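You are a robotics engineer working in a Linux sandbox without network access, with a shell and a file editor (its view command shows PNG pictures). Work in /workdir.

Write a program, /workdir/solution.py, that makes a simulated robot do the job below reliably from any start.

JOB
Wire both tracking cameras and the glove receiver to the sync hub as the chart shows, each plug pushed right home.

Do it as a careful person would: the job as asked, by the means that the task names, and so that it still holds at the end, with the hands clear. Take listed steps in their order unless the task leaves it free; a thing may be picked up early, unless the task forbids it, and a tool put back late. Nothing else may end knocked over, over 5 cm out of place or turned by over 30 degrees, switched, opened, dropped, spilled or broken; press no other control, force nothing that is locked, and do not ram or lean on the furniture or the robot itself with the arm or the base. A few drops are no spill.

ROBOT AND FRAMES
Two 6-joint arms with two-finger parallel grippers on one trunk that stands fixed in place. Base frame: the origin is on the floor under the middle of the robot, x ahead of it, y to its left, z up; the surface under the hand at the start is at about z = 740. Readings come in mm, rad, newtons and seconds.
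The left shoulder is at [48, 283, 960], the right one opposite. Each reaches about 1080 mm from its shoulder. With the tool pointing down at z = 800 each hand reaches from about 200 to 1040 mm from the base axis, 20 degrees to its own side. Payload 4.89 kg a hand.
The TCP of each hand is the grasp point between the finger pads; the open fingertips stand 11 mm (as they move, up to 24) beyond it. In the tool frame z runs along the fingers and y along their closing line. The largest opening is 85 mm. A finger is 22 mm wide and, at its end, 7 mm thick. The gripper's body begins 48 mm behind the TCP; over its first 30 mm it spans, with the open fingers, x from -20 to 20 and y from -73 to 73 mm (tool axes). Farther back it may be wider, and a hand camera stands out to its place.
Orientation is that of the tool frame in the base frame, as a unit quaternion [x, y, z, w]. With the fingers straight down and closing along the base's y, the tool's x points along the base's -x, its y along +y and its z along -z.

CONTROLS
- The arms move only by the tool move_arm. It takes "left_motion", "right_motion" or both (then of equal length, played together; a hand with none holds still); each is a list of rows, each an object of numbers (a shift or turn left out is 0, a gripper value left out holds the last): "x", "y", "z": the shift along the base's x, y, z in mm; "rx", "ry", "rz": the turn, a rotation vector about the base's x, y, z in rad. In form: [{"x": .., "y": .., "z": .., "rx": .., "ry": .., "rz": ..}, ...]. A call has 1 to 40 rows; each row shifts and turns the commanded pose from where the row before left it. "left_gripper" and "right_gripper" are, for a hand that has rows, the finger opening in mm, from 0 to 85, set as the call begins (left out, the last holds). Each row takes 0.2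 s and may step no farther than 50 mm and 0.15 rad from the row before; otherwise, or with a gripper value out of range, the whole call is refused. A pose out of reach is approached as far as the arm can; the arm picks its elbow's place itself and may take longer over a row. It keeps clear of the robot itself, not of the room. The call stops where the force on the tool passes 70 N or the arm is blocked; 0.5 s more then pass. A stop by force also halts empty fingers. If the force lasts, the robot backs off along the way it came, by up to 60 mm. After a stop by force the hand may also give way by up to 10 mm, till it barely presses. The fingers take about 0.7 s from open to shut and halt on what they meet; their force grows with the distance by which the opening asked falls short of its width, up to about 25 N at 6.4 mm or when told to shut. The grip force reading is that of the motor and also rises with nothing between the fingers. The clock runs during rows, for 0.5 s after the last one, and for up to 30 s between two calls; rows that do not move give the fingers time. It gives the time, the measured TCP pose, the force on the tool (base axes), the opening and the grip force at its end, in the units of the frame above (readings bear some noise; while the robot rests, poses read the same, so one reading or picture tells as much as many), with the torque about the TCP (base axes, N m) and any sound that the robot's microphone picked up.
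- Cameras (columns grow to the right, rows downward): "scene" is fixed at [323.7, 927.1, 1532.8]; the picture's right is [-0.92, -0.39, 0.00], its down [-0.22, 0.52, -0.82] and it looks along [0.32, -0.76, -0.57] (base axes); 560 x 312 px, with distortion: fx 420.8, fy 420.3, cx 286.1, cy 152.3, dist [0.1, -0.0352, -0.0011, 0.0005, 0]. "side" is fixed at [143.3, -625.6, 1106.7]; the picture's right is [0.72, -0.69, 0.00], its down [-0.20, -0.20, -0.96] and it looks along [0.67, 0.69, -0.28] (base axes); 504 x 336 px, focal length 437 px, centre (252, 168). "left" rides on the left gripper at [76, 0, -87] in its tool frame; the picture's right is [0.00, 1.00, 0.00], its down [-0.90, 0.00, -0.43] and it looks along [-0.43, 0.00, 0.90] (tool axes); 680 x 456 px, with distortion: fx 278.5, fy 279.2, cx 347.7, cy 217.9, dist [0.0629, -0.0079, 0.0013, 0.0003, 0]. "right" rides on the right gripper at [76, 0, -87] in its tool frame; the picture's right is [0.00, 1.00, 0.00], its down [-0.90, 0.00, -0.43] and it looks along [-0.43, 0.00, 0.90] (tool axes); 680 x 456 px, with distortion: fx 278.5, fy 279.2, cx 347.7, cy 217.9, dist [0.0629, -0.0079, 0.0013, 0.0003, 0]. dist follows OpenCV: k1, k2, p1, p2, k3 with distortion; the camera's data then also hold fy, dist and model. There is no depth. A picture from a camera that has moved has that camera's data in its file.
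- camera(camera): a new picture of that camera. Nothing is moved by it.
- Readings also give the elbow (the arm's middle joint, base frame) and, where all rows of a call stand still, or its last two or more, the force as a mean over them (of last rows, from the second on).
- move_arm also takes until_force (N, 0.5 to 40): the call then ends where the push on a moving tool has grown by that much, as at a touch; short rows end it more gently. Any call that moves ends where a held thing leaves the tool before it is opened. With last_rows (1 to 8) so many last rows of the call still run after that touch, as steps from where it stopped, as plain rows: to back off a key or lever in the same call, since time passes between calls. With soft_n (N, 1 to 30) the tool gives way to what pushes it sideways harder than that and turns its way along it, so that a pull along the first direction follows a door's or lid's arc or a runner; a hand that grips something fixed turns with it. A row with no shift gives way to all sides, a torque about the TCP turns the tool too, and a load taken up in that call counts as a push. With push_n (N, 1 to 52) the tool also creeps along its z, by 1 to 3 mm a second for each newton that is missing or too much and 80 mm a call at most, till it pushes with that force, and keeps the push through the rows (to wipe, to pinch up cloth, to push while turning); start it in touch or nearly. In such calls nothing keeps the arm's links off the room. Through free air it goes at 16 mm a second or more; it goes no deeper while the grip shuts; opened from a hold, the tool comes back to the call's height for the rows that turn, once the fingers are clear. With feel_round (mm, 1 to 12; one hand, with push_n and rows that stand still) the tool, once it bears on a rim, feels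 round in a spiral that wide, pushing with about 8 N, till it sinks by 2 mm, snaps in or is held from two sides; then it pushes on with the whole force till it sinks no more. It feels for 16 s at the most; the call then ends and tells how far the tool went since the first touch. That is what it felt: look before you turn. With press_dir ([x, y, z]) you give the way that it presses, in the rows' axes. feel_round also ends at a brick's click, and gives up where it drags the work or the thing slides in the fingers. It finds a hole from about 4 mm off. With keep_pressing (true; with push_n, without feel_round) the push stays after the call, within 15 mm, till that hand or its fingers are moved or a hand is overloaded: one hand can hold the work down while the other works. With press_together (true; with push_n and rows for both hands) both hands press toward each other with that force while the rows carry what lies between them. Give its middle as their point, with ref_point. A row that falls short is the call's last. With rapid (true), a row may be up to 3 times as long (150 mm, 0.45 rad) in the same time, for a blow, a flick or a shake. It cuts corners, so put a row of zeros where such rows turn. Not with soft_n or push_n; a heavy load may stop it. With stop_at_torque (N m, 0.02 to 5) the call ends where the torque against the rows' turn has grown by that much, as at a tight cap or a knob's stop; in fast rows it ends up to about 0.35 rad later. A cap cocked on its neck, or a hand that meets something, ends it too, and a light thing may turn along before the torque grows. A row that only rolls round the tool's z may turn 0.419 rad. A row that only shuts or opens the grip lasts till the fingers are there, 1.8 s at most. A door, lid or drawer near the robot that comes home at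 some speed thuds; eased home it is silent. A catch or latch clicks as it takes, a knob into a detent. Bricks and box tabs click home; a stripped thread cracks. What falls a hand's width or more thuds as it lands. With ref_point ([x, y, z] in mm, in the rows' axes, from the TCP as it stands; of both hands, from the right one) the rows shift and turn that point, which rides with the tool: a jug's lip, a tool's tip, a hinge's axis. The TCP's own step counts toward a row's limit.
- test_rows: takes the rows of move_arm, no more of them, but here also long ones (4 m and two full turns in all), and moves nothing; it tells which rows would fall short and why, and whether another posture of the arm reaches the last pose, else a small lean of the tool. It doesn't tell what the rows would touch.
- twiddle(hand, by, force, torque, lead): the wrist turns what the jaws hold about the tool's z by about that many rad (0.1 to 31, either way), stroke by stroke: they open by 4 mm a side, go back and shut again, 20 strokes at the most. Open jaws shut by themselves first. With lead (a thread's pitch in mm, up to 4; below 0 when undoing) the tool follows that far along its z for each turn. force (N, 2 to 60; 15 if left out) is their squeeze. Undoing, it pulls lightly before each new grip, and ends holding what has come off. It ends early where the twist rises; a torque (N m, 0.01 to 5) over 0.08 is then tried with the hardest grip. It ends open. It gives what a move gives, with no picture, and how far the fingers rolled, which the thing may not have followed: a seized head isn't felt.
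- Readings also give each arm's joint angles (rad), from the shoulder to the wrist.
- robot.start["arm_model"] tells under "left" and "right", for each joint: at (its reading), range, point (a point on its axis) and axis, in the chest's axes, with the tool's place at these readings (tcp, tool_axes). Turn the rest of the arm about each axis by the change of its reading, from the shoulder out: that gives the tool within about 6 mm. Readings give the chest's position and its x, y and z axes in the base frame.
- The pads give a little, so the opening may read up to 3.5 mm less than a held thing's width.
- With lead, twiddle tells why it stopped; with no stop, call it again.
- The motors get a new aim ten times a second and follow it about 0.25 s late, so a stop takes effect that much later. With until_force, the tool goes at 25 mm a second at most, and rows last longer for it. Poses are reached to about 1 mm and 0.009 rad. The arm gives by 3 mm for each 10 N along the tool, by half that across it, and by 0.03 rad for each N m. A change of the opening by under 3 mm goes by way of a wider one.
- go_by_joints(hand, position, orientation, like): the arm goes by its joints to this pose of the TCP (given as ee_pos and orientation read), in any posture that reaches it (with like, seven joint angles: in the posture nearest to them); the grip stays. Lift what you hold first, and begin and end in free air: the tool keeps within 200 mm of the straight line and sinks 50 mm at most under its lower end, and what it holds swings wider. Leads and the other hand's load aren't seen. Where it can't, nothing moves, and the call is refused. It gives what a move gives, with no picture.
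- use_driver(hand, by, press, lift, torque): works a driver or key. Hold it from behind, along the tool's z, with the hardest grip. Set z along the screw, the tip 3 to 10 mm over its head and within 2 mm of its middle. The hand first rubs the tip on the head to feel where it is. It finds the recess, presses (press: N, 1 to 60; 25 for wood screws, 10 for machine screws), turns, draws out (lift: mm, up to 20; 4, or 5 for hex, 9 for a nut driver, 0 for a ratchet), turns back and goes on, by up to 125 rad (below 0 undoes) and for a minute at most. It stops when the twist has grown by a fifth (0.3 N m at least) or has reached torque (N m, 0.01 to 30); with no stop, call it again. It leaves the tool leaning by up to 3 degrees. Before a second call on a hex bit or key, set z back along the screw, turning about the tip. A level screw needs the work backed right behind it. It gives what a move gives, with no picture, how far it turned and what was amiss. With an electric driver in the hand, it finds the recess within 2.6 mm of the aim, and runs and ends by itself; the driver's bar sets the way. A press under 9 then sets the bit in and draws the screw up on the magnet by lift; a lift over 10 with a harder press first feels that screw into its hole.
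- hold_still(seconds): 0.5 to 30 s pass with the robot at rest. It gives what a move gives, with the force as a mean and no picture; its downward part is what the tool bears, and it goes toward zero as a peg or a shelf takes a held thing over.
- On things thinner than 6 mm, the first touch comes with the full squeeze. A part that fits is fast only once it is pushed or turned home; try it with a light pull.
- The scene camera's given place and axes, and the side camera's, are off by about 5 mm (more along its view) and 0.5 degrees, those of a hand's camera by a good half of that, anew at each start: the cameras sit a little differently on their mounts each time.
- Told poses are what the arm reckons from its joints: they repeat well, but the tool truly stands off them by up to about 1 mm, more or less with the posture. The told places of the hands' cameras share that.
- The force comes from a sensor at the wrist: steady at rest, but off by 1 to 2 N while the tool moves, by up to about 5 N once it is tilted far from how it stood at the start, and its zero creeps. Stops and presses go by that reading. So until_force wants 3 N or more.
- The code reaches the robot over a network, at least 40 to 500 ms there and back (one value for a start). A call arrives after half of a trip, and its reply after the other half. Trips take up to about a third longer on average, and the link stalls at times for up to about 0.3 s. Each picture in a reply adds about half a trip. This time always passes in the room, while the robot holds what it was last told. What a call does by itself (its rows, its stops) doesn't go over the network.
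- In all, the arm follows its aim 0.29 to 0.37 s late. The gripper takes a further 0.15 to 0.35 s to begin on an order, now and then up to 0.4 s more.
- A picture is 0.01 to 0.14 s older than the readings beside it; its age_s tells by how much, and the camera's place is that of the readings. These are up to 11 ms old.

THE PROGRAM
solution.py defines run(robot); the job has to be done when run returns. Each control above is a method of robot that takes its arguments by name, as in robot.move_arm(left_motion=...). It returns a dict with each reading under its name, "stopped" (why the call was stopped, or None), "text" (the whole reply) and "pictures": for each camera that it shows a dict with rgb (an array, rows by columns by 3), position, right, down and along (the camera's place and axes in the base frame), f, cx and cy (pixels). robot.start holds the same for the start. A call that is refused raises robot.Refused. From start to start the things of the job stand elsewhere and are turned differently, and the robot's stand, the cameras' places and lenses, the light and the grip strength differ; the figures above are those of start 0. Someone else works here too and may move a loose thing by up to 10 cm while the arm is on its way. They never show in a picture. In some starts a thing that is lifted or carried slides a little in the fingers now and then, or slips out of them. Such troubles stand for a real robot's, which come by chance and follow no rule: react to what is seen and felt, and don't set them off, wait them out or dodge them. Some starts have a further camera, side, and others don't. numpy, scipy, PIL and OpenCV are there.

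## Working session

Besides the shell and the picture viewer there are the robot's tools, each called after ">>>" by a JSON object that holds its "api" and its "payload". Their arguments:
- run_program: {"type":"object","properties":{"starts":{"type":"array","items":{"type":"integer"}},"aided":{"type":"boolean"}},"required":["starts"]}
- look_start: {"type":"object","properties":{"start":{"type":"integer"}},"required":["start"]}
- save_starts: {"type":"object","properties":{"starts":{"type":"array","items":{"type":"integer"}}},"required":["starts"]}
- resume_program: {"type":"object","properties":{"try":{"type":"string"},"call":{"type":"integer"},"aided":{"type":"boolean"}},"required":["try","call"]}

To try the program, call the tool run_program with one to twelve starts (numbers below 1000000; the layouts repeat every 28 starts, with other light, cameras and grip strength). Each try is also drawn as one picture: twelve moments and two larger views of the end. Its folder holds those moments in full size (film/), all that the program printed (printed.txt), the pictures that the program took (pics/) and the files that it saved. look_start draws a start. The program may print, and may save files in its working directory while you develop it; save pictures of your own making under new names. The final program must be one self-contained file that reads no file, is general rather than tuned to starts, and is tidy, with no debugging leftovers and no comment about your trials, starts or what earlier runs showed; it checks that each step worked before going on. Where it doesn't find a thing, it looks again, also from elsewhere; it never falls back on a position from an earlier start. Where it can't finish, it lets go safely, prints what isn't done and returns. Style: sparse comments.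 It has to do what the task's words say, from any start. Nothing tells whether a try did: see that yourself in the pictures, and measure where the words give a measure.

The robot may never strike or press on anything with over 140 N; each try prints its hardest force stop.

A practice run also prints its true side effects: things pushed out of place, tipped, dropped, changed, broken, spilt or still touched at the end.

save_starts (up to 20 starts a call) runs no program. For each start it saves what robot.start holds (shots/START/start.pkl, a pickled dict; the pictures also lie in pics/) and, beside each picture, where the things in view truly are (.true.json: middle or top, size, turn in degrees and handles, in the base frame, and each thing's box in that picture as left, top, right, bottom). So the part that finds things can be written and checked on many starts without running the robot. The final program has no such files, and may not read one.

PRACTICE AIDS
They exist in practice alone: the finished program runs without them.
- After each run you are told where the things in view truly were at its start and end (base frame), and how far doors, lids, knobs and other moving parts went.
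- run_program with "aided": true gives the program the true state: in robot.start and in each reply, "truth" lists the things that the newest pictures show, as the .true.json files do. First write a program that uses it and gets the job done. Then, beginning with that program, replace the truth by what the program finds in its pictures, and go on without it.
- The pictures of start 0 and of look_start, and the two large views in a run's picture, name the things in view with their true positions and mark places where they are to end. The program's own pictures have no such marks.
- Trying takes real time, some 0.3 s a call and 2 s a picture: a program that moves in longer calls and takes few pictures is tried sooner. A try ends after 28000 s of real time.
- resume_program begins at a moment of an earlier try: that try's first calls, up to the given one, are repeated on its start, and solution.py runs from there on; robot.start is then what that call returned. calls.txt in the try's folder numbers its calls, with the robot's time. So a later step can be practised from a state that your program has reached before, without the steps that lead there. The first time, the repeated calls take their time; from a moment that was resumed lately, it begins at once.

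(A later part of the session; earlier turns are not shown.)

View /workdir/v/a.png

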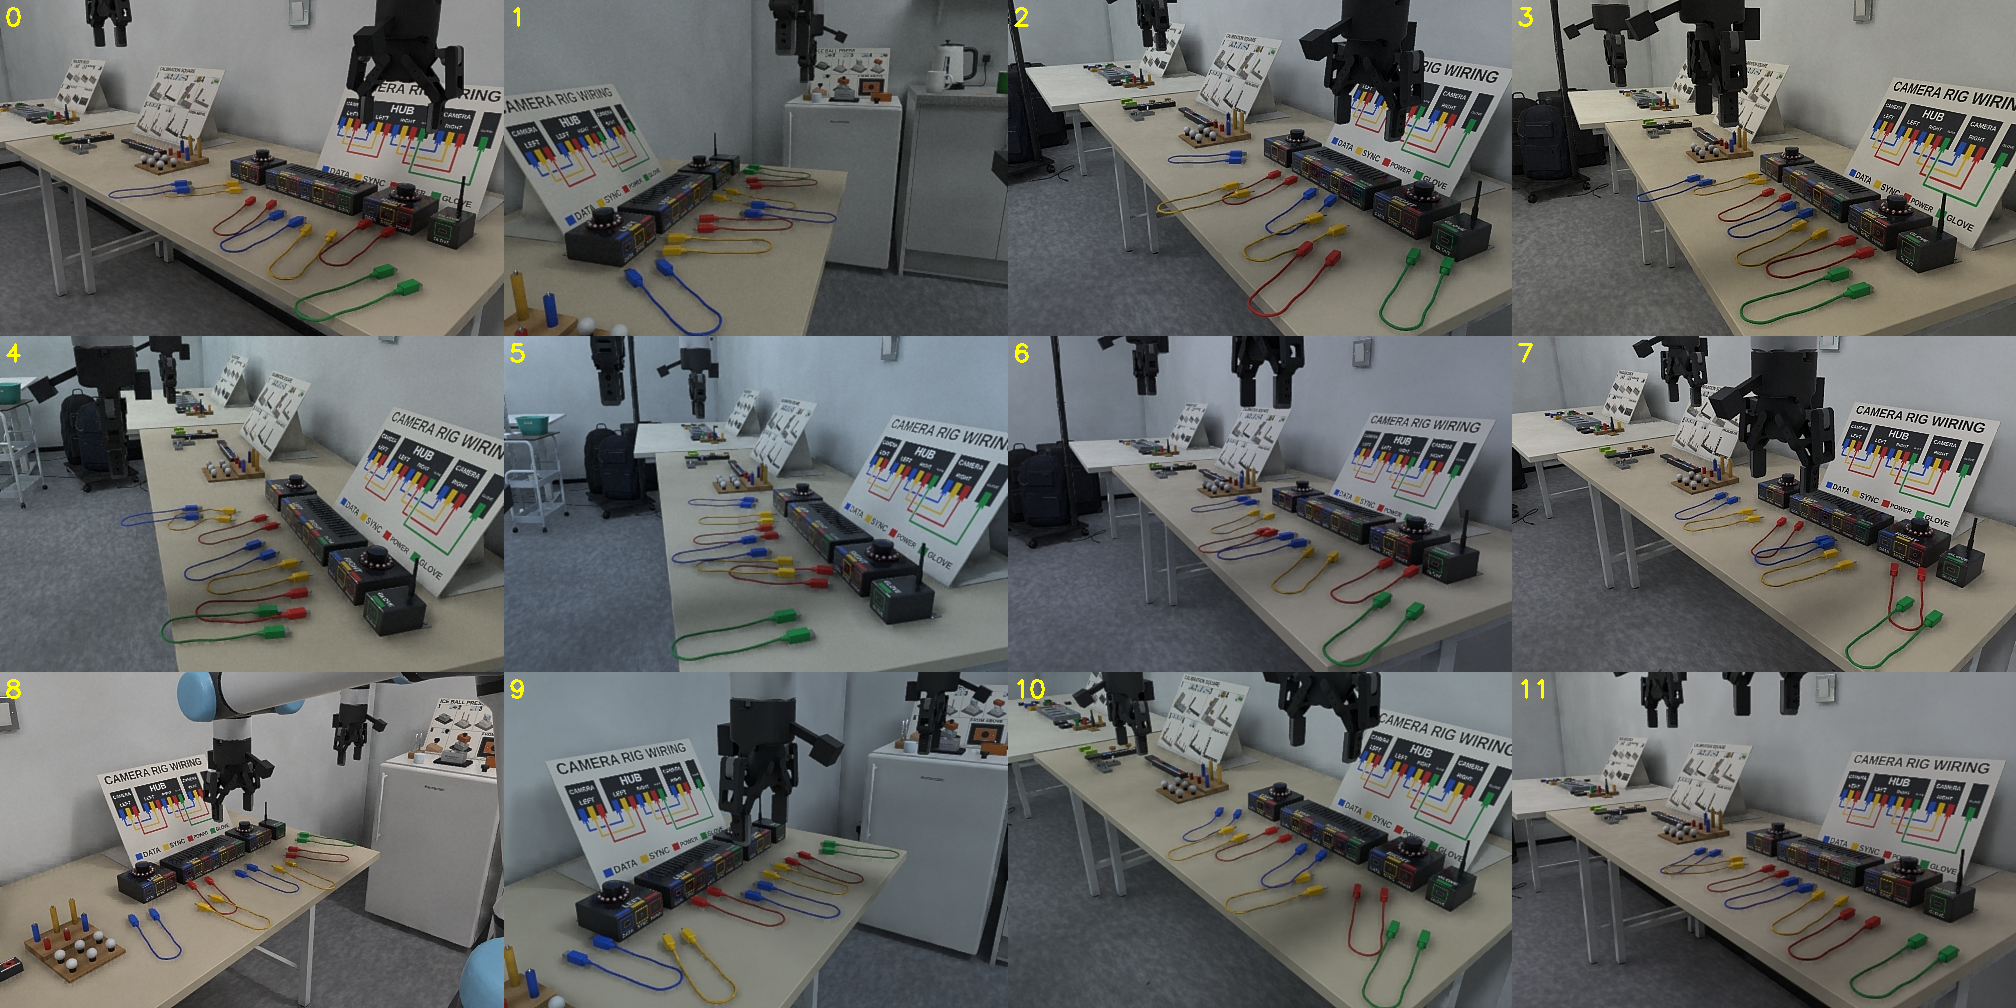

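View /workdir/v/b.png

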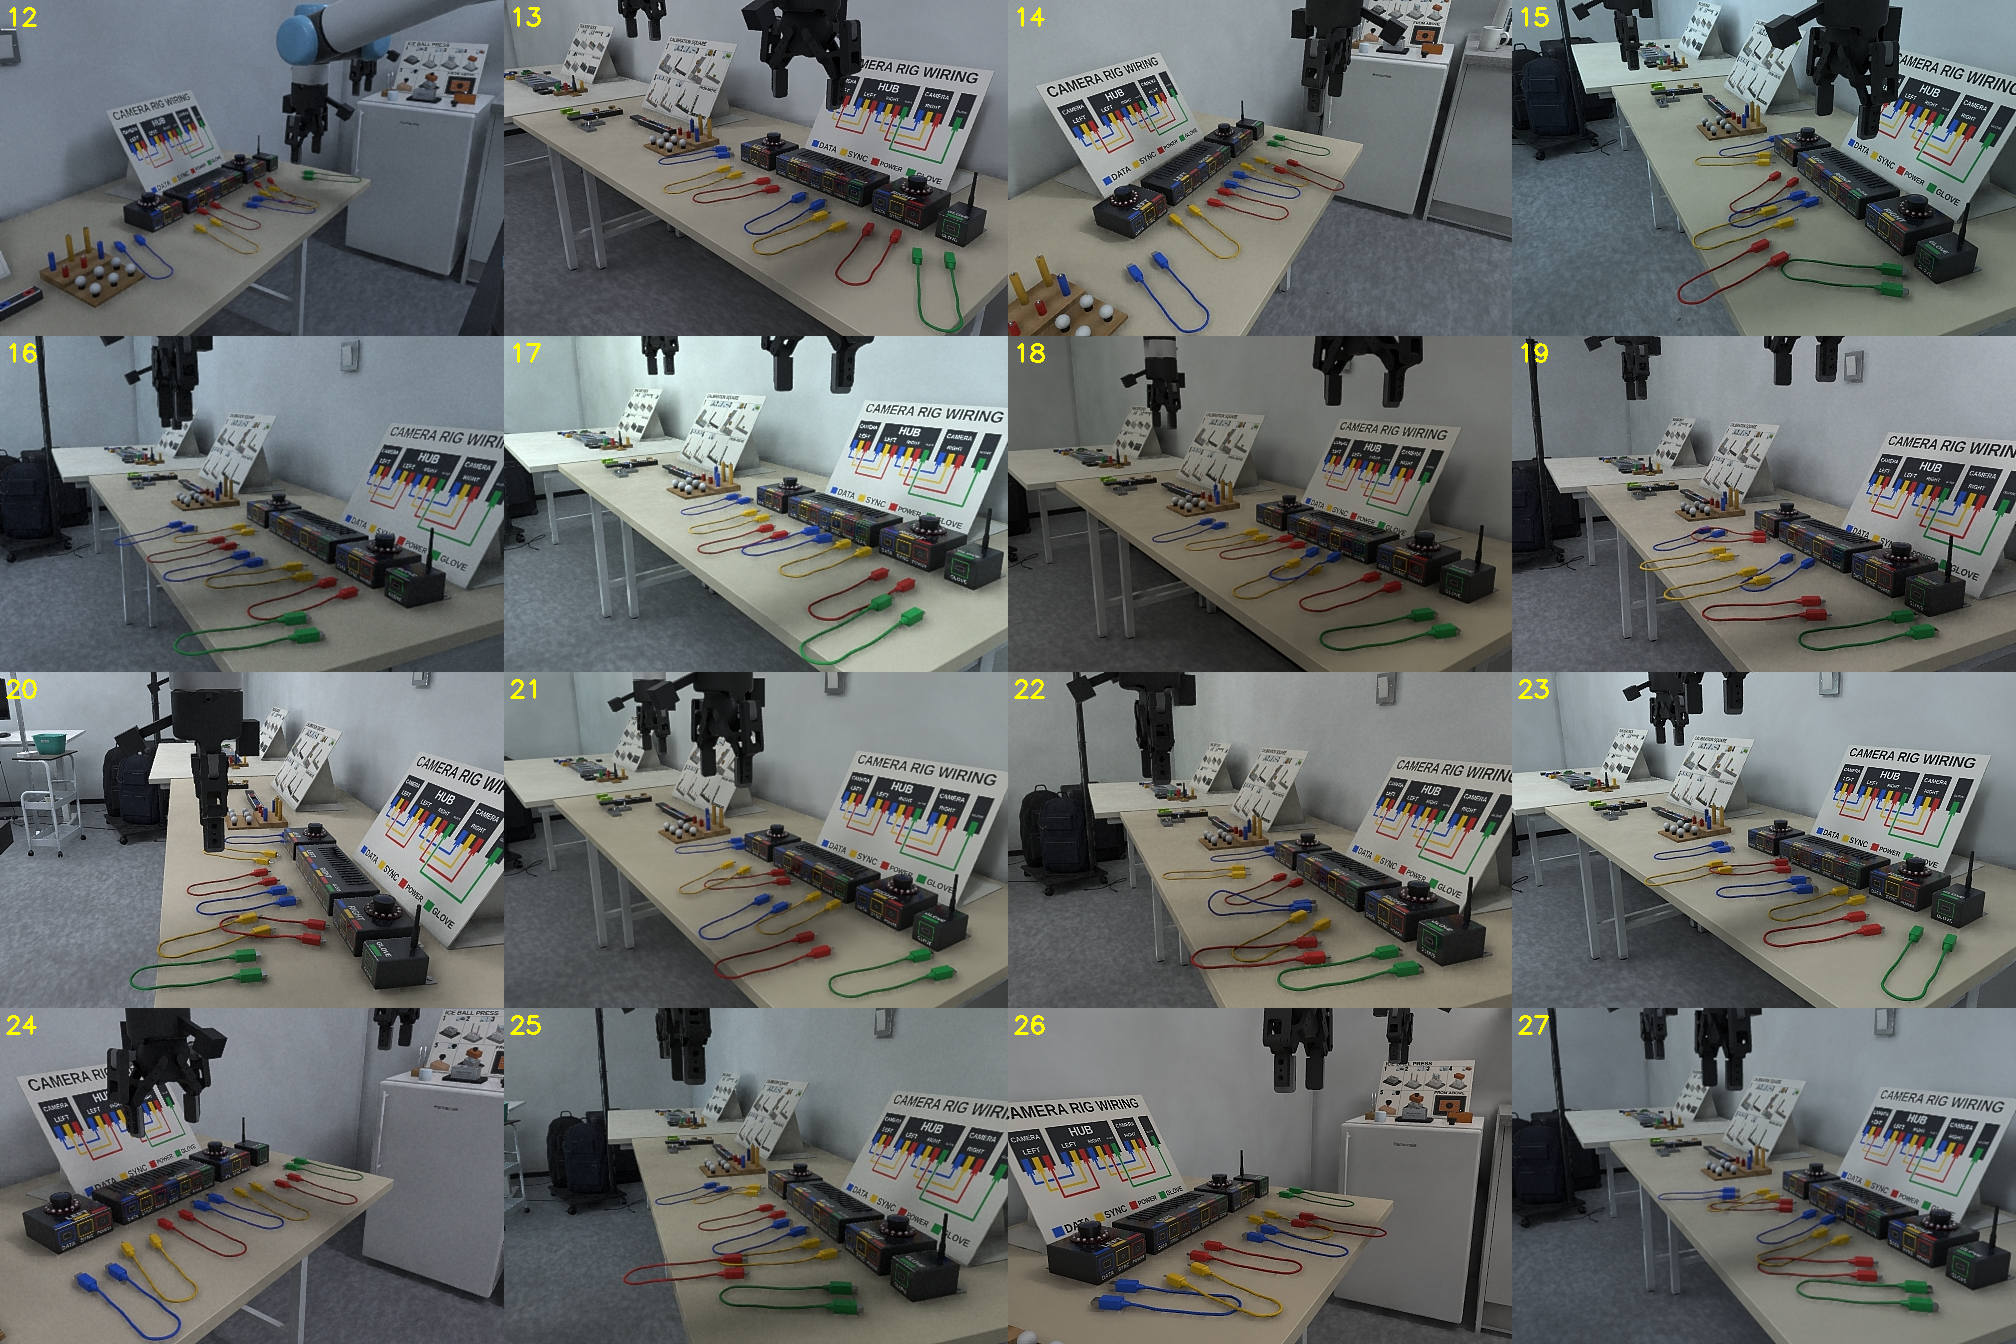

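```bash
cd /workdir; cat > tl.py <<'E'
import numpy as np, cv2, pickle, json
def proj(p,P):
    P=np.asarray(P,float)-p['position']
    z=P@p['along']; x=P@p['right']/z; y=P@p['down']/z
    k1,k2,p1,p2,k3=p.get('dist',np.zeros(5))
    r2=x*x+y*y; g=1+k1*r2+k2*r2*r2+k3*r2**3
    xd=x*g+2*p1*x*y+p2*(r2+2*x*x); yd=y*g+p1*(r2+2*y*y)+2*p2*x*y
    u=p['f']*xd+p['cx']; v=p.get('fy',p['f'])*yd+p['cy']
    bad=(z<=1)|(r2>3.5)
    return np.where(bad,-1e4,u),np.where(bad,-1e4,v)
def ortho(p,x0,x1,y0,y1,z,res=1.0):
    X,Y=np.meshgrid(np.arange(x1,x0,-res),np.arange(y1,y0,-res),indexing='ij')
    u,v=proj(p,np.dstack([X,Y,np.full_like(X,z,dtype=float)]))
    return cv2.remap(p['rgb'],u.astype('f4'),v.astype('f4'),cv2.INTER_CUBIC)
def start(s): return pickle.load(open(f'/workdir/shots/{s}/start.pkl','rb'))
def save(n,rgb): cv2.imwrite(f'/workdir/v/{n}.png',np.ascontiguousarray(rgb[...,::-1]))
def grid(ims,n):
    ims=list(ims)
    while len(ims)%n: ims.append(np.zeros_like(ims[0]))
    return np.vstack([np.hstack(ims[i:i+n]) for i in range(0,len(ims),n)])
E
python3 - <<'E'
from tl import *
ims=[]
for s in range(28):
    d=start(s)
    a=ortho(d['pictures']['left'],480,1020,-560,560,747,2.4); b=ortho(d['pictures']['right'],480,1020,-560,560,747,2.4)
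    w=a.shape[1]//2
    im=np.hstack([a[:,:w],b[:,w:]]); o=np.hstack([b[:,:w],a[:,w:]])
    m=im.max(2)==0; im[m]=o[m]
    im=np.ascontiguousarray(im)
    cv2.putText(im,str(s),(5,215),0,0.7,(255,255,0),2); ims.append(im)
save('a',grid(ims,4))
E
```

```text
(no output)
```

View /workdir/v/a.png

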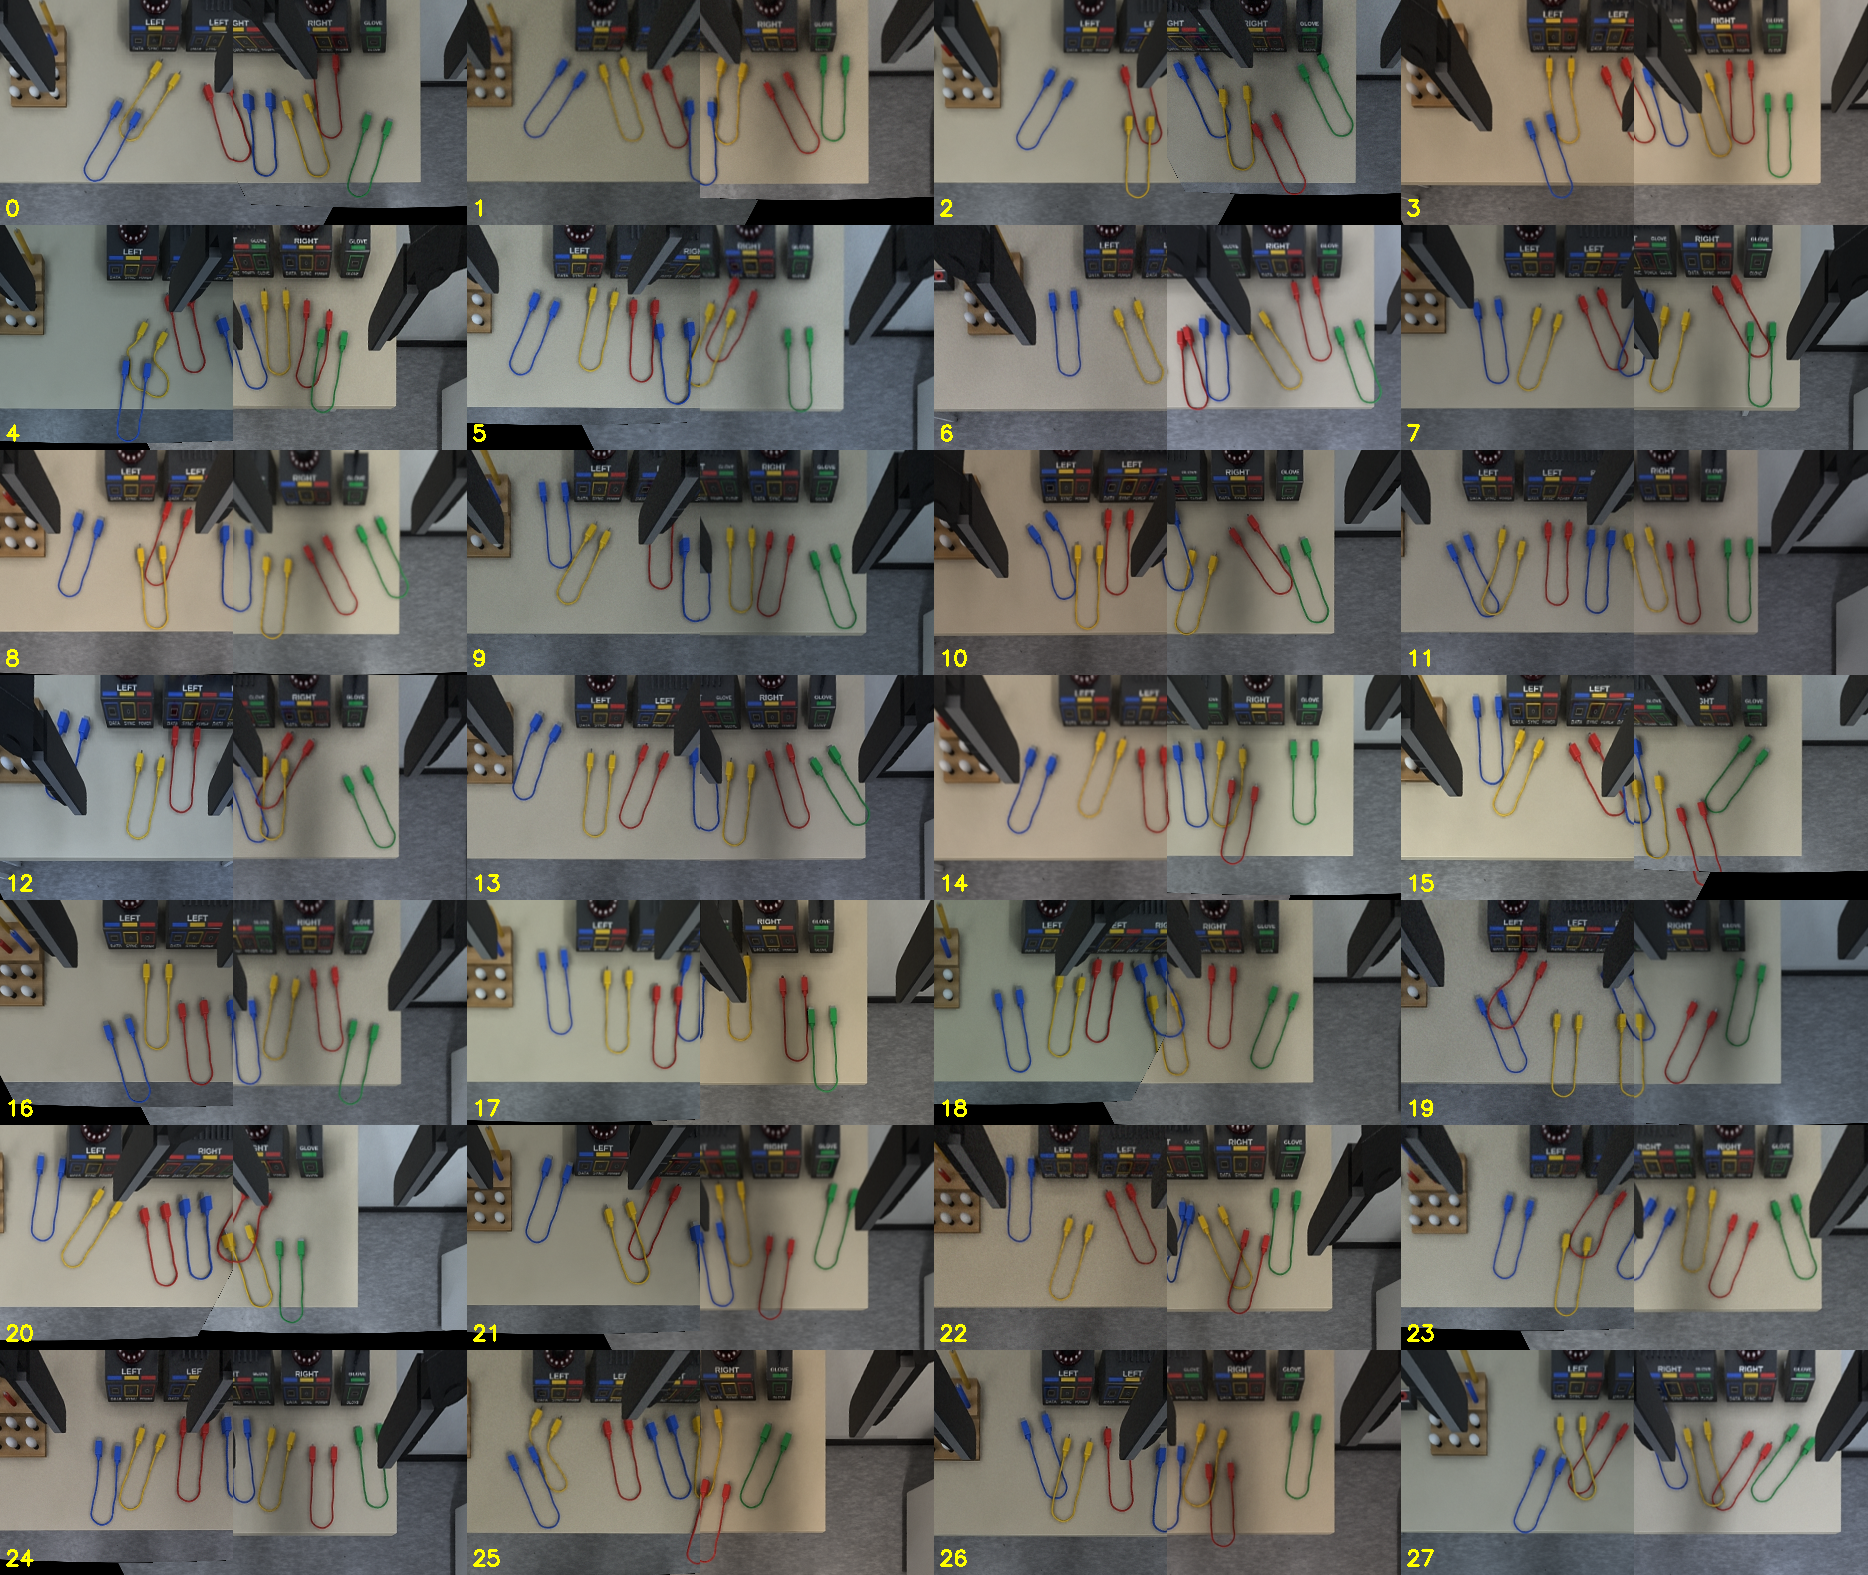

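```bash
cd /workdir; cat > base.py <<'E'
import numpy as np, cv2, pickle, time
from scipy.spatial.transform import Rotation as Rot
DOWN=Rot.from_quat([0,1,0,0])
def pose(yaw=0.,pitch=0.,roll=0.):
    return Rot.from_euler('z',yaw)*Rot.from_euler('y',-pitch)*Rot.from_euler('x',roll)*DOWN
class B:
    def __init__(s,robot):
        s.r=robot; s.last=robot.start; s.n=0
        s.cmd={h:(np.array(s.last[h+'_ee_pos']),Rot.from_quat(s.last[h+'_orientation'])) for h in('left','right')}
    def go(s,h,p=None,R=None,grip=None,step=45,wait=0,**kw):
        p0,R0=s.cmd[h]
        p=p0 if p is None else np.array(p,float); R=R0 if R is None else R
        d=p-p0; w=(R*R0.inv()).as_rotvec()
        n=max(1,int(np.ceil(max(np.linalg.norm(d)/step,np.linalg.norm(w)/0.14))))
        rows=[dict(zip(('x','y','z','rx','ry','rz'),map(float,np.r_[d,w]/n)))]*n+[{'x':0.}]*wait
        a={h+'_motion':rows}
        if grip is not None: a[h+'_gripper']=grip
        t=time.time()
        r=s.last=s.r.move_arm(**a,**kw)
        s.cmd[h]=(p,R)
        if r['stopped']: s.cmd[h]=(np.array(r[h+'_ee_pos']),R)
        print('go',h,np.round(p,1),'->',r[h+'_ee_pos'],'dR',np.round((Rot.from_quat(r[h+'_orientation'])*R.inv()).as_rotvec(),4),'F',r[h+'_wrist_force'],'T',r[h+'_ft_torque'],'w',r[h+'_gripper_width'],r[h+'_grip_force'],'t',r['t'],r['stopped'],list(r.get('pictures',{})),'real %.1f'%(time.time()-t))
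        ex=[l for l in r['text'].split('\n') if not l.startswith(('left_','right_','chest','t:'))]
        if ex: print('   ',ex)
        return r
    def pic(s,c,name=None):
        r=s.r.camera(camera=c); s.n+=1
        p=r['pictures'][c]; p['reply']={k:v for k,v in r.items() if k!='pictures'}; p['last']={k:v for k,v in s.last.items() if k!='pictures'}
        pickle.dump(p,open('p_%s.pkl'%(name or s.n),'wb'))
        return p
E
cat base.py > solution.py; cat >> solution.py <<'E'
def run(robot):
    b=B(robot)
    r=b.go('right',[750,-200,900],pose(),grip=0)
    print(r['text']); print(r.keys())
    p=b.pic('right'); print(p['reply'])
    b.go('right',[820,-200,830],pose(),grip=85); b.pic('right')
    b.go('right',[850,-200,800],pose(),grip=85); b.pic('right')
    b.go('right',[850,-60,790],pose(0,0.4),grip=85); b.pic('right')
    b.go('right',[850,-60,790],pose(0,0.4),grip=20); b.pic('right'); b.pic('side')
    b.go('right',[850,20,790],pose(0,0.4),grip=85); b.pic('right')
    b.go('right',[850,-330,790],pose(0,0.4),grip=85); b.pic('right')
    b.go('right',[782,-90,800],pose(),grip=30); b.pic('right')
    b.go('right',[765,-130,790],pose(0.3),grip=30); b.pic('right')
    print(robot.test_rows(right_motion=[dict(x=100,y=400)])['text'])
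    print(robot.hold_still(seconds=0.5)['text'])
E
```

```text
(no output)
```

>>> {"api": "run_program", "payload": {"starts": [0], "aided": true}}

```text
start 0: the program ran to its end; ended at 27 s after 21 calls; force stops 0; side effects: none; picture: runs/003_start0/film.png
truly, at the start (base frame, mm): blue data lead middle [652.0, 312.0, 743.0]; blue plug middle [758.0, 283.0, 747.0], turned -119.0 degrees; blue plug middle [733.0, 237.0, 748.0], turned -119.0 degrees; yellow sync lead middle [750.0, 224.0, 743.0]; yellow plug middle [854.0, 188.0, 747.0], turned -123.0 degrees; yellow plug middle [826.0, 144.0, 747.0], turned -123.0 degrees; red power lead middle [706.0, 5.0, 743.0]; red plug middle [797.0, 62.0, 747.0], turned -71.0 degrees; red plug middle [815.0, 13.0, 747.0], turned -71.0 degrees; blue data lead middle [674.0, -69.0, 743.0]; blue plug middle [779.0, -38.0, 747.0], turned -86.0 degrees; blue plug middle [782.0, -90.0, 747.0], turned -88.0 degrees; yellow sync lead middle [669.0, -186.0, 743.0]; yellow plug middle [765.0, -130.0, 747.0], turned -73.0 degrees; yellow plug middle [780.0, -180.0, 747.0], turned -73.0 degrees; red power lead middle [765.0, -225.0, 743.0]
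truly, at the end (base frame, mm): blue data lead middle [652.0, 312.0, 743.0]; blue plug middle [758.0, 283.0, 747.0], turned -119.0 degrees; blue plug middle [733.0, 237.0, 748.0], turned -119.0 degrees; yellow sync lead middle [750.0, 224.0, 743.0]; yellow plug middle [854.0, 188.0, 747.0], turned -123.0 degrees; yellow plug middle [826.0, 144.0, 747.0], turned -123.0 degrees; red power lead middle [706.0, 5.0, 743.0]; red plug middle [797.0, 62.0, 747.0], turned -71.0 degrees; red plug middle [815.0, 13.0, 747.0], turned -71.0 degrees; blue data lead middle [674.0, -69.0, 743.0]; blue plug middle [779.0, -38.0, 747.0], turned -86.0 degrees; blue plug middle [782.0, -90.0, 747.0], turned -88.0 degrees; yellow sync lead middle [669.0, -186.0, 743.0]; yellow plug middle [765.0, -130.0, 747.0], turned -73.0 degrees; yellow plug middle [780.0, -180.0, 747.0], turned -73.0 degrees; red power lead middle [765.0, -225.0, 743.0]
02 0.   ] F [-0.5, 0.4, -0.5] T [-0.08, -0.08, 0.0] w 85.1 0.0 t 6.2 None [] real 1.4
    ["right joints allow a turn about the tool's z of: [2.793, -3.142]"]
go right [850. -60. 790.] -> [849.6, -59.7, 789.7] dR [ 0.0004  0.0013 -0.002 ] F [-1.4, -1.1, -0.8] T [0.15, -0.24, 0.05] w 85.1 0.1 t 8.8 None [] real 1.6
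    ["right joints allow a turn about the tool's z of: [2.618, -3.316]"]
go right [850. -60. 790.] -> [849.8, -59.8, 789.9] dR [ 0.0024 -0.0007 -0.0016] F [-1.3, -0.9, -0.5] T [0.1, -0.21, 0.04] w 20.0 0.0 t 11.7 None [] real 1.7
    ["right joints allow a turn about the tool's z of: [2.618, -3.316]"]
go right [850.  20. 790.] -> [850.0, 20.1, 790.0] dR [0.     0.0032 0.    ] F [-1.6, -0.6, 0.0] T [0.08, -0.21, 0.02] w 85.1 0.1 t 15.3 None [] real 1.8
    ["right joints allow a turn about the tool's z of: [2.618, -3.316]"]
go right [ 850. -330.  790.] -> [849.7, -330.2, 790.3] dR [ 0.0004  0.0013 -0.002 ] F [-1.8, -1.0, -0.3] T [0.13, -0.23, 0.04] w 85.1 0.1 t 18.6 None [] real 2.3
    ["right joints allow a turn about the tool's z of: [2.967, -2.967]"]
go right [782. -90. 800.] -> [781.9, -90.6, 800.3] dR [-0.002 -0.002 -0.004] F [-1.5, 0.0, -1.4] T [0.02, -0.22, -0.01] w 29.9 0.1 t 21.6 None [] real 2.2
    ["right joints allow a turn about the tool's z of: [2.793, -3.316]"]
go right [ 765. -130.  790.] -> [765.1, -130.5, 790.3] dR [ 0.0026 -0.0037 -0.0029] F [-0.2, 0.3, -0.4] T [-0.04, -0.01, 0.01] w 29.9 0.1 t 24.0 None [] real 2.0
    ["right joints allow a turn about the tool's z of: [3.142, -2.967]"]
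right hand would fall short: row 1 (row 1: joint 3 at its end (1 is at the shoulder); short by 173.0 mm and 0.0 rad; no clear posture reaches the last pose from here)
t: 26.6
left_ee_pos: [575.4, 239.8, 1103.9]
left_orientation: [0.0, 1.0, 0.0, 0.0]
left_wrist_force: [-0.3, 0.1, -0.1]
left_mean force: [-0.24, 0.1, -0.16]
left_ft_torque: [-0.02, -0.04, 0.0]
left_gripper_width: 85.1
left_grip_force: 0.1
left_joint angles: [0.089, 0.093, 0.0, 1.574, 1.667, 1.571, 0.087]
left_elbow: [98.1, 410.2, 1383.0]
right_ee_pos: [765.0, -130.4, 790.2]
right_orientation: [-0.148, 0.989, 0.0, 0.001]
right_wrist_force: [-1.0, 0.2, -0.4]
right_mean force: [-0.81, 0.07, -0.43]
right_ft_torque: [-0.02, -0.12, 0.0]
right_gripper_width: 29.9
right_grip_force: 0.1
right_joint angles: [0.213, 0.846, 0.0, 1.288, 2.138, 1.571, -0.084]
right_elbow: [370.0, -346.0, 1241.8]
chest position: [-0.1, -0.1, 960.0]
chest axes: [[1.0, 0.0, 0.0], [0.0, 1.0, 0.0], [0.0, 0.0, 1.0]]
```

```bash
cd /workdir; ls -R runs/003_start0 | head -80 | tr '\n' ' '; head -c 5000 runs/003_start0/printed.txt; cat runs/003_start0/calls.txt | cut -c1-150 | head -30
python3 - <<'E'
from tl import *
ims=[pickle.load(open(f'runs/003_start0/p_{i}.pkl','rb'))['rgb'] for i in (1,2,3,4,5,7,8,9,10)]
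save('a',grid(ims,3))
E
```

```text
runs/003_start0: calls.txt film film.png p_1.pkl p_10.pkl p_2.pkl p_3.pkl p_4.pkl p_5.pkl p_6.pkl p_7.pkl p_8.pkl p_9.pkl pics printed.txt solution.py  runs/003_start0/film: 00_0s.png 01_0s.png 02_6s.png 03_6s.png 04_12s.png 05_12s.png 06_19s.png 07_19s.png 08_24s.png 09_24s.png 10_27s.png 11_27s.png  runs/003_start0/pics: 000_left.json 000_left.png 000_right.json 000_right.png 000_scene.json 000_scene.png 000_side.json 000_side.png 002_right.json 002_right.png 004_right.json 004_right.png 007_right.json 007_right.png 009_right.json 009_right.png 012_right.json 012_right.png 013_side.json 013_side.png 015_right.json 015_right.png 018_right.json 018_right.png 020_right.json 020_right.png 023_right.json 023_right.png go right [ 750. -200.  900.] -> [749.5, -199.7, 900.2] dR [-0.004  0.006  0.   ] F [-0.6, -0.3, -0.7] T [0.06, -0.1, 0.0] w 0.0 18.6 t 2.0 None [] real 2.1
    ["right joints allow a turn about the tool's z of: [2.793, -3.142]"]
t: 2.0
left_ee_pos: [575.2, 240.2, 1104.0]
left_orientation: [0.0, 1.0, 0.0, 0.001]
left_wrist_force: [0.0, 0.3, 0.0]
left_ft_torque: [-0.05, 0.0, -0.01]
left_gripper_width: 85.1
left_grip_force: 0.1
left_joint angles: [0.089, 0.091, 0.0, 1.574, 1.667, 1.571, 0.087]
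left_elbow: [98.1, 410.2, 1383.0]
right_ee_pos: [749.5, -199.7, 900.2]
right_orientation: [0.0, 1.0, -0.002, -0.003]
right_wrist_force: [-0.6, -0.3, -0.7]
right_ft_torque: [0.06, -0.1, 0.0]
right_gripper_width: 0.0
right_grip_force: 18.6
right_joint angles: [0.124, 0.641, 0.0, 1.346, 1.981, 1.573, 0.124]
right_elbow: [311.0, -381.8, 1300.9]
right joints allow a turn about the tool's z of: [2.793, -3.142]
chest position: [0.0, -0.0, 960.0]
chest axes: [[1.0, 0.0001, -0.0001], [-0.0001, 1.0, -0.0001], [0.0001, 0.0001, 1.0]]
dict_keys(['stopped', 'text', 't', 'left_ee_pos', 'left_orientation', 'left_wrist_force', 'left_ft_torque', 'left_gripper_width', 'left_grip_force', 'left_joint angles', 'left_elbow', 'right_ee_pos', 'right_orientation', 'right_wrist_force', 'right_ft_torque', 'right_gripper_width', 'right_grip_force', 'right_joint angles', 'right_elbow', "right joints allow a turn about the tool's z of", 'chest position', 'chest axes', 'truth', 'pictures'])
{'stopped': None, 'text': 'taken', 'taken': '', 'truth': [{'name': 'blue data lead', 'centre': [652.0, 312.0, 743.0], 'corners': [[608.0, 360.0, 742.0], [587.0, 330.0, 742.0], [710.0, 250.0, 748.0], [736.0, 295.0, 747.0]], 'top_z': 748.0}, {'name': 'blue plug', 'centre': [758.0, 283.0, 747.0], 'size': [15.0, 15.0, 56.0], 'yaw': -119.0, 'tilt': 90, 'foot_top_z': [740.0, 755.0]}, {'name': 'blue plug', 'centre': [733.0, 237.0, 748.0], 'size': [15.0, 15.0, 56.0], 'yaw': -119.0, 'tilt': 89, 'foot_top_z': [740.0, 756.0]}, {'name': 'yellow sync lead', 'centre': [750.0, 224.0, 743.0], 'corners': [[708.0, 275.0, 742.0], [686.0, 245.0, 742.0], [804.0, 158.0, 747.0], [832.0, 202.0, 747.0]], 'top_z': 747.0}, {'name': 'yellow plug', 'centre': [854.0, 188.0, 747.0], 'size': [15.0, 15.0, 57.0], 'yaw': -123.0, 'tilt': 90, 'foot_top_z':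 [740.0, 755.0]}, {'name': 'yellow plug', 'centre': [826.0, 144.0, 747.0], 'size': [15.0, 15.0, 57.0], 'yaw': -123.0, 'tilt': 90, 'foot_top_z': [740.0, 755.0]}, {'name': 'red power lead', 'centre': [706.0, 5.0, 743.0], 'corners': [[774.0, 54.0, 747.0], [640.0, 4.0, 742.0], [650.0, -32.0, 742.0], [792.0, 5.0, 747.0]], 'top_z': 747.0}, {'name': 'red plug', 'centre': [797.0, 62.0, 747.0], 'size': [15.0, 15.0, 52.0], 'yaw': -71.0, 'tilt': 90, 'foot_top_z': [740.0, 755.0]}, {'name': 'red plug', 'centre': [815.0, 13.0, 747.0], 'size': [15.0, 15.0, 52.0], 'yaw': -71.0, 'tilt': 90, 'foot_top_z': [740.0, 755.0]}, {'name': 'blue data lead', 'centre': [674.0, -69.0, 743.0], 'corners': [[753.0, -39.0, 747.0], [611.0, -53.0, 742.0], [609.0, -90.0, 742.0], [756.0, -91.0, 747.0]], 'top_z': 747.0}, {'name': 'blue plug', 'centre': [779.0, -38.0, 747.0], 'size': [15.0, 15.0, 56.0], 'yaw': -86.0, 'tilt': 90, 'foot_top_z': [740.0, 755.0]}, {'name': 'blue plug', 'centre': [782.0, -90.0, 747.0], 'size': [15.0, 15.0, 56.0], 'yaw': -88.0, 'tilt': 90, 'foot_top_z': [740.0, 755.0]}, {'name': 'yellow sync lead', 'centre': [669.0, -186.0, 743.0], 'corners': [[739.0, -138.0, 747.0], [604.0, -185.0, 742.0], [616.0, -223.0, 742.0], [754.0, -188.0, 747.0]], 'top_z': 747.0}, {'name': 'yellow plug', 'centre': [765.0, -130.0, 747.0], 'size': [15.0, 15.0, 57.0], 'yaw': -73.0, 'tilt': 90, 'foot_top_z': [740.0, 755.0]}, {'name': 'yellow plug', 'centre': [780.0, -180.0, 747.0], 'size': [15.0, 15.0, 57.0], 'yaw': -73.0, 'tilt': 90, 'foot_top_z': [740.0, 755.0]}, {'name': 'red power lead', 'centre': [765.0, -225.0, 743.0], 'corners': [[846.0, -194.0, 747.0], [700.0, -214.0, 742.0], [703.0, -251.0, 742.0], [846.0, -246.0, 747.0]], 'top_z': 747.0}]}
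go right [ 820. -200.  830.] -> [819.6, -200.0, 829.9] dR [0.002 0.002 0.   ] F [-0.7, 0.4, -1.0] T [-0.07, -0.11, 0.01] w 85.1 0.0 t 4.3 None [] real 1.9
    ["right joints allow a turn about the tool's z of: [2.793, -3.142]"]
go right [ 850. -200.  800.] -> [849.9, -200.3, 800.2] dR [0.002 0.002 0.   ] F [-0.5, 0.4, -0.5] T [-0.08, -0.08, 0.0] w 85.1 0.0 t 6.2 None [] real 1.4
    ["right joints allow a turn about the tool's z of: [2.793, -3.142]"]
go right [850. -60. 790.] -> [849.6, -59.7, 789.7] dR [ 0.0004  0.0013 -0.002 ] F [-1.4, -1.1, -0.8] T [0.15, -0.24, 0.05] w 85.1 0.1 t 8.8 None [] real 1.6
    ["right joints allow a turn about the tool's z of: [2.618, -3.316]"]
go right [850. -60. 790.] -> [849.8, -59.8, 789.9] dR [ 0.0024 -0.0007 -0.0016] F [-1.3, -0.9, -0.5] T [0.1, -0.21, 0.04] w 20.0 0.0 t 11.7 None [] real 1.7
    ["right joints allow a turn about the tool's z of: [2.618, -3.316]"]
go right [850.  20. 790.] -> [850.0, 20.1, 790.1 2.0 s move_arm
2 2.4 s camera
3 4.3 s move_arm
4 4.8 s camera
5 6.2 s move_arm
6 6.7 s camera
7 8.8 s move_arm
8 9.2 s camera
9 11.7 s move_arm
10 12.2 s camera
11 12.9 s camera
12 15.3 s move_arm
13 15.7 s camera
14 18.6 s move_arm
15 19.1 s camera
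16 21.6 s move_arm
17 22.1 s camera
18 24.0 s move_arm
19 24.4 s camera
20 25.2 s test_rows
21 26.6 s hold_still
```

View /workdir/v/a.png

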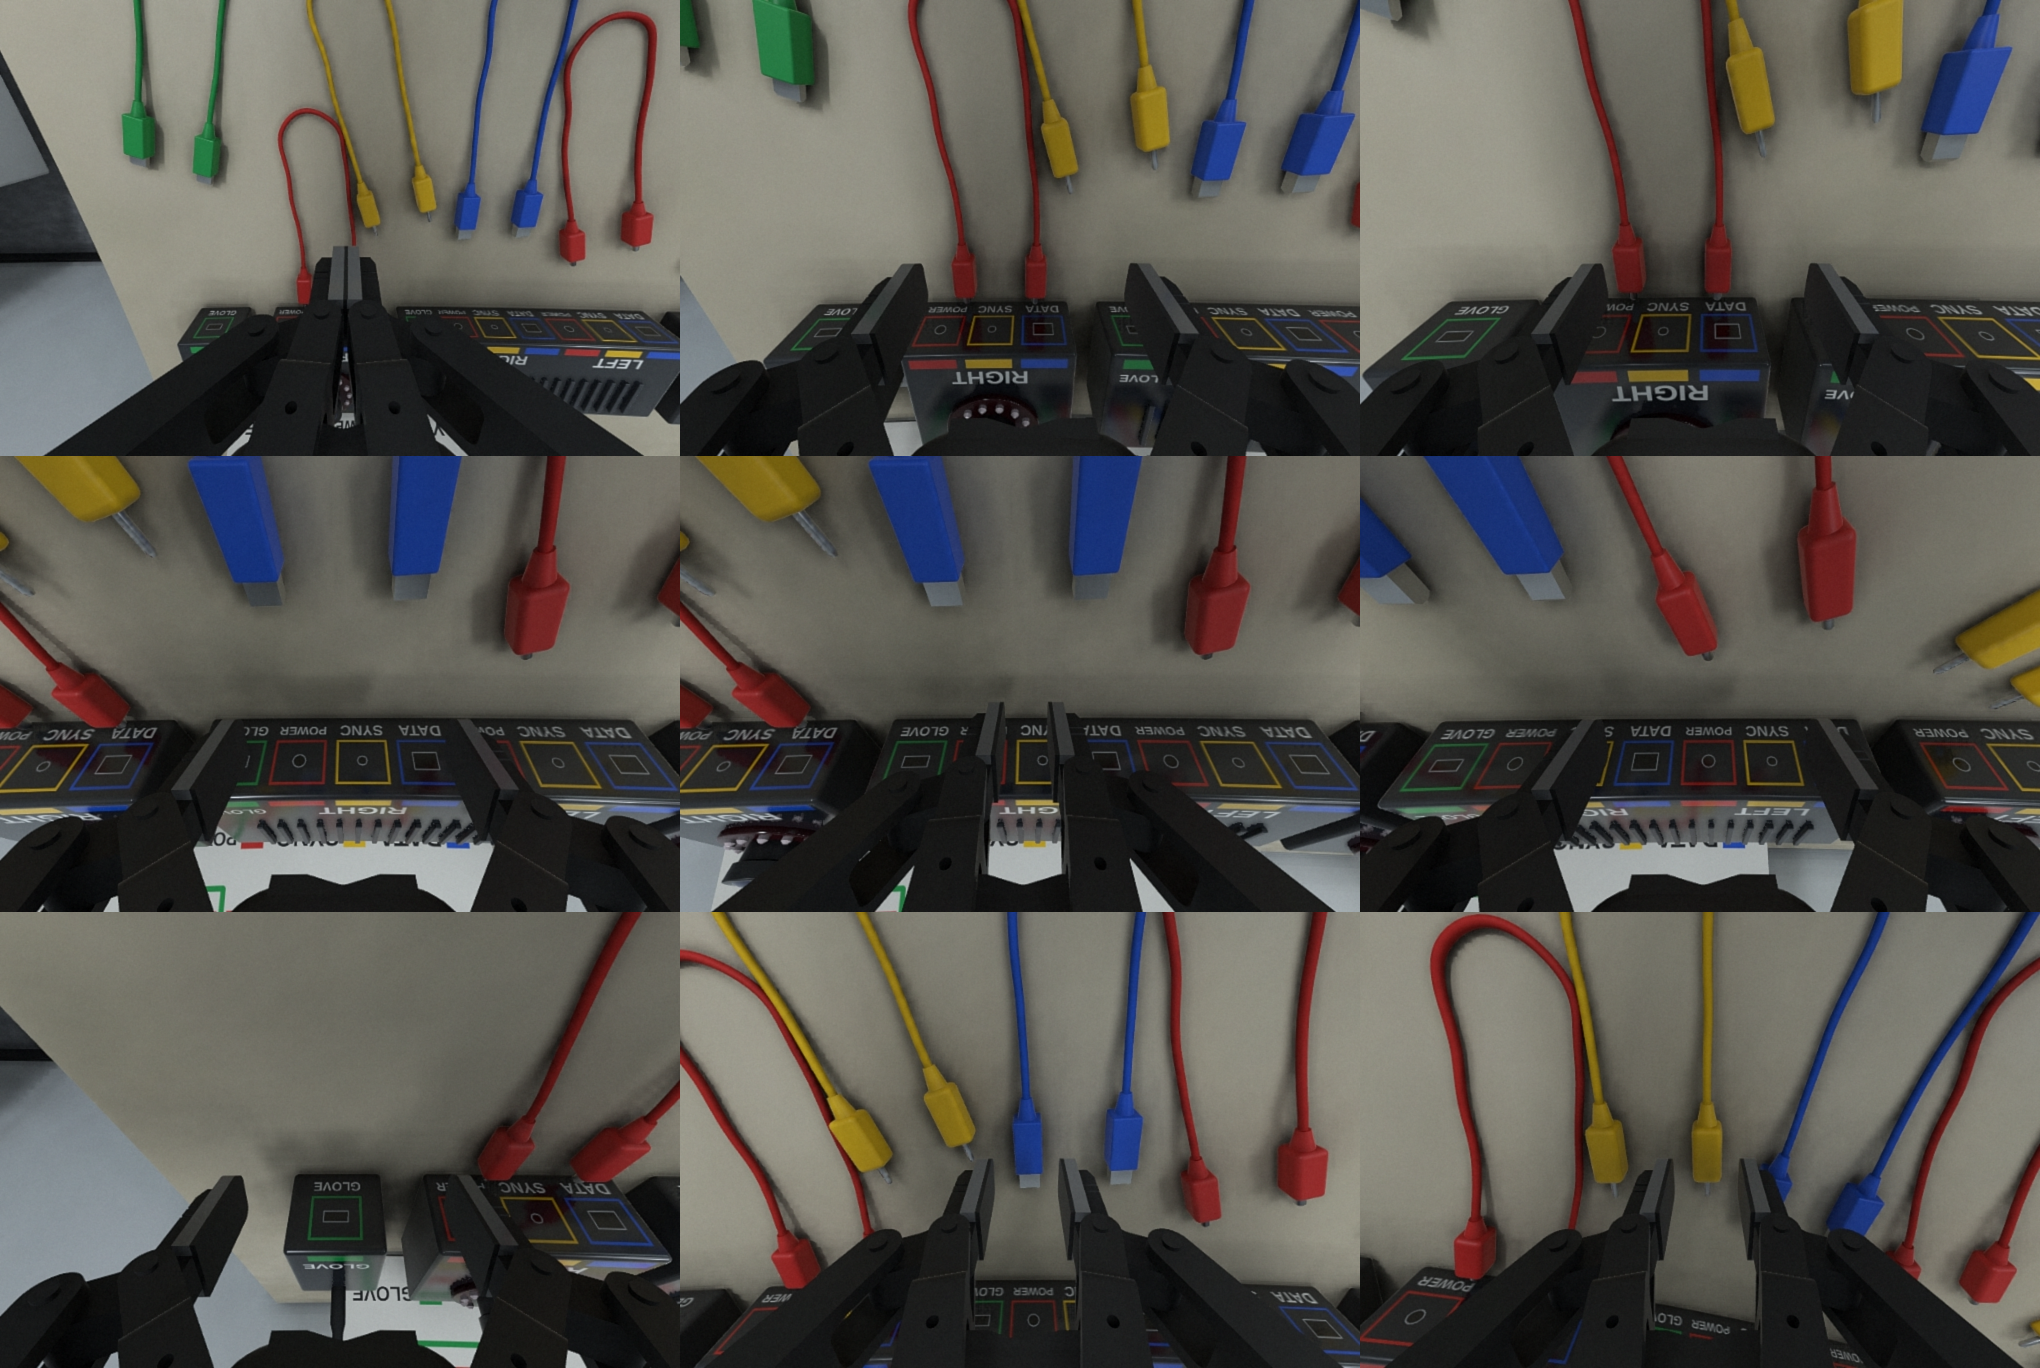

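```bash
cd /workdir; cat >> tl.py <<'E'
def P(run,i):
    import glob
    return pickle.load(open(glob.glob(f'/workdir/runs/{run:03d}_*')[0]+f'/p_{i}.pkl','rb'))
def face(p,x,y0,y1,z0,z1,res):
    Z,Y=np.meshgrid(np.arange(z1,z0,-res),np.arange(y1,y0,-res),indexing='ij')
    u,v=proj(p,np.dstack([np.full_like(Z,x,dtype=float),Y,Z]))
    return cv2.remap(p['rgb'],u.astype('f4'),v.astype('f4'),cv2.INTER_CUBIC)
def gam(im,g=0.6): return (255*(im/255.)**g).astype('uint8')
E
python3 - <<'E'
from tl import *
a,b,c=P(3,4),P(3,7),P(3,2)
for x in np.arange(885,905,1.):
    A=face(a,x,10,60,742,780,.25).astype(float);B=face(b,x,10,60,742,780,.25).astype(float)
    print(x,np.corrcoef(A.ravel(),B.ravel())[0,1].round(3),end='; ')
E
python3 - <<'E'
from tl import *
x=896
ims=[gam(face(P(3,7),x,-50,100,735,795,.1)),gam(face(P(3,4),x,-140,10,735,795,.1)),gam(face(P(3,3),x,-280,-130,735,795,.1)),gam(face(P(3,8),x,-400,-250,735,795,.1))]
save('a',cv2.resize(grid(ims,2),None,fx=.6,fy=.6,interpolation=cv2.INTER_AREA))
E
```

```text
885.0 0.607; 886.0 0.6; 887.0 0.564; 888.0 0.535; 889.0 0.524; 890.0 0.517; 891.0 0.502; 892.0 0.475; 893.0 0.439; 894.0 0.412; 895.0 0.434; 896.0 0.546; 897.0 0.703; 898.0 0.778; 899.0 0.693; 900.0 0.52; 901.0 0.381; 902.0 0.317; 903.0 0.296; 904.0 0.284; 
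```

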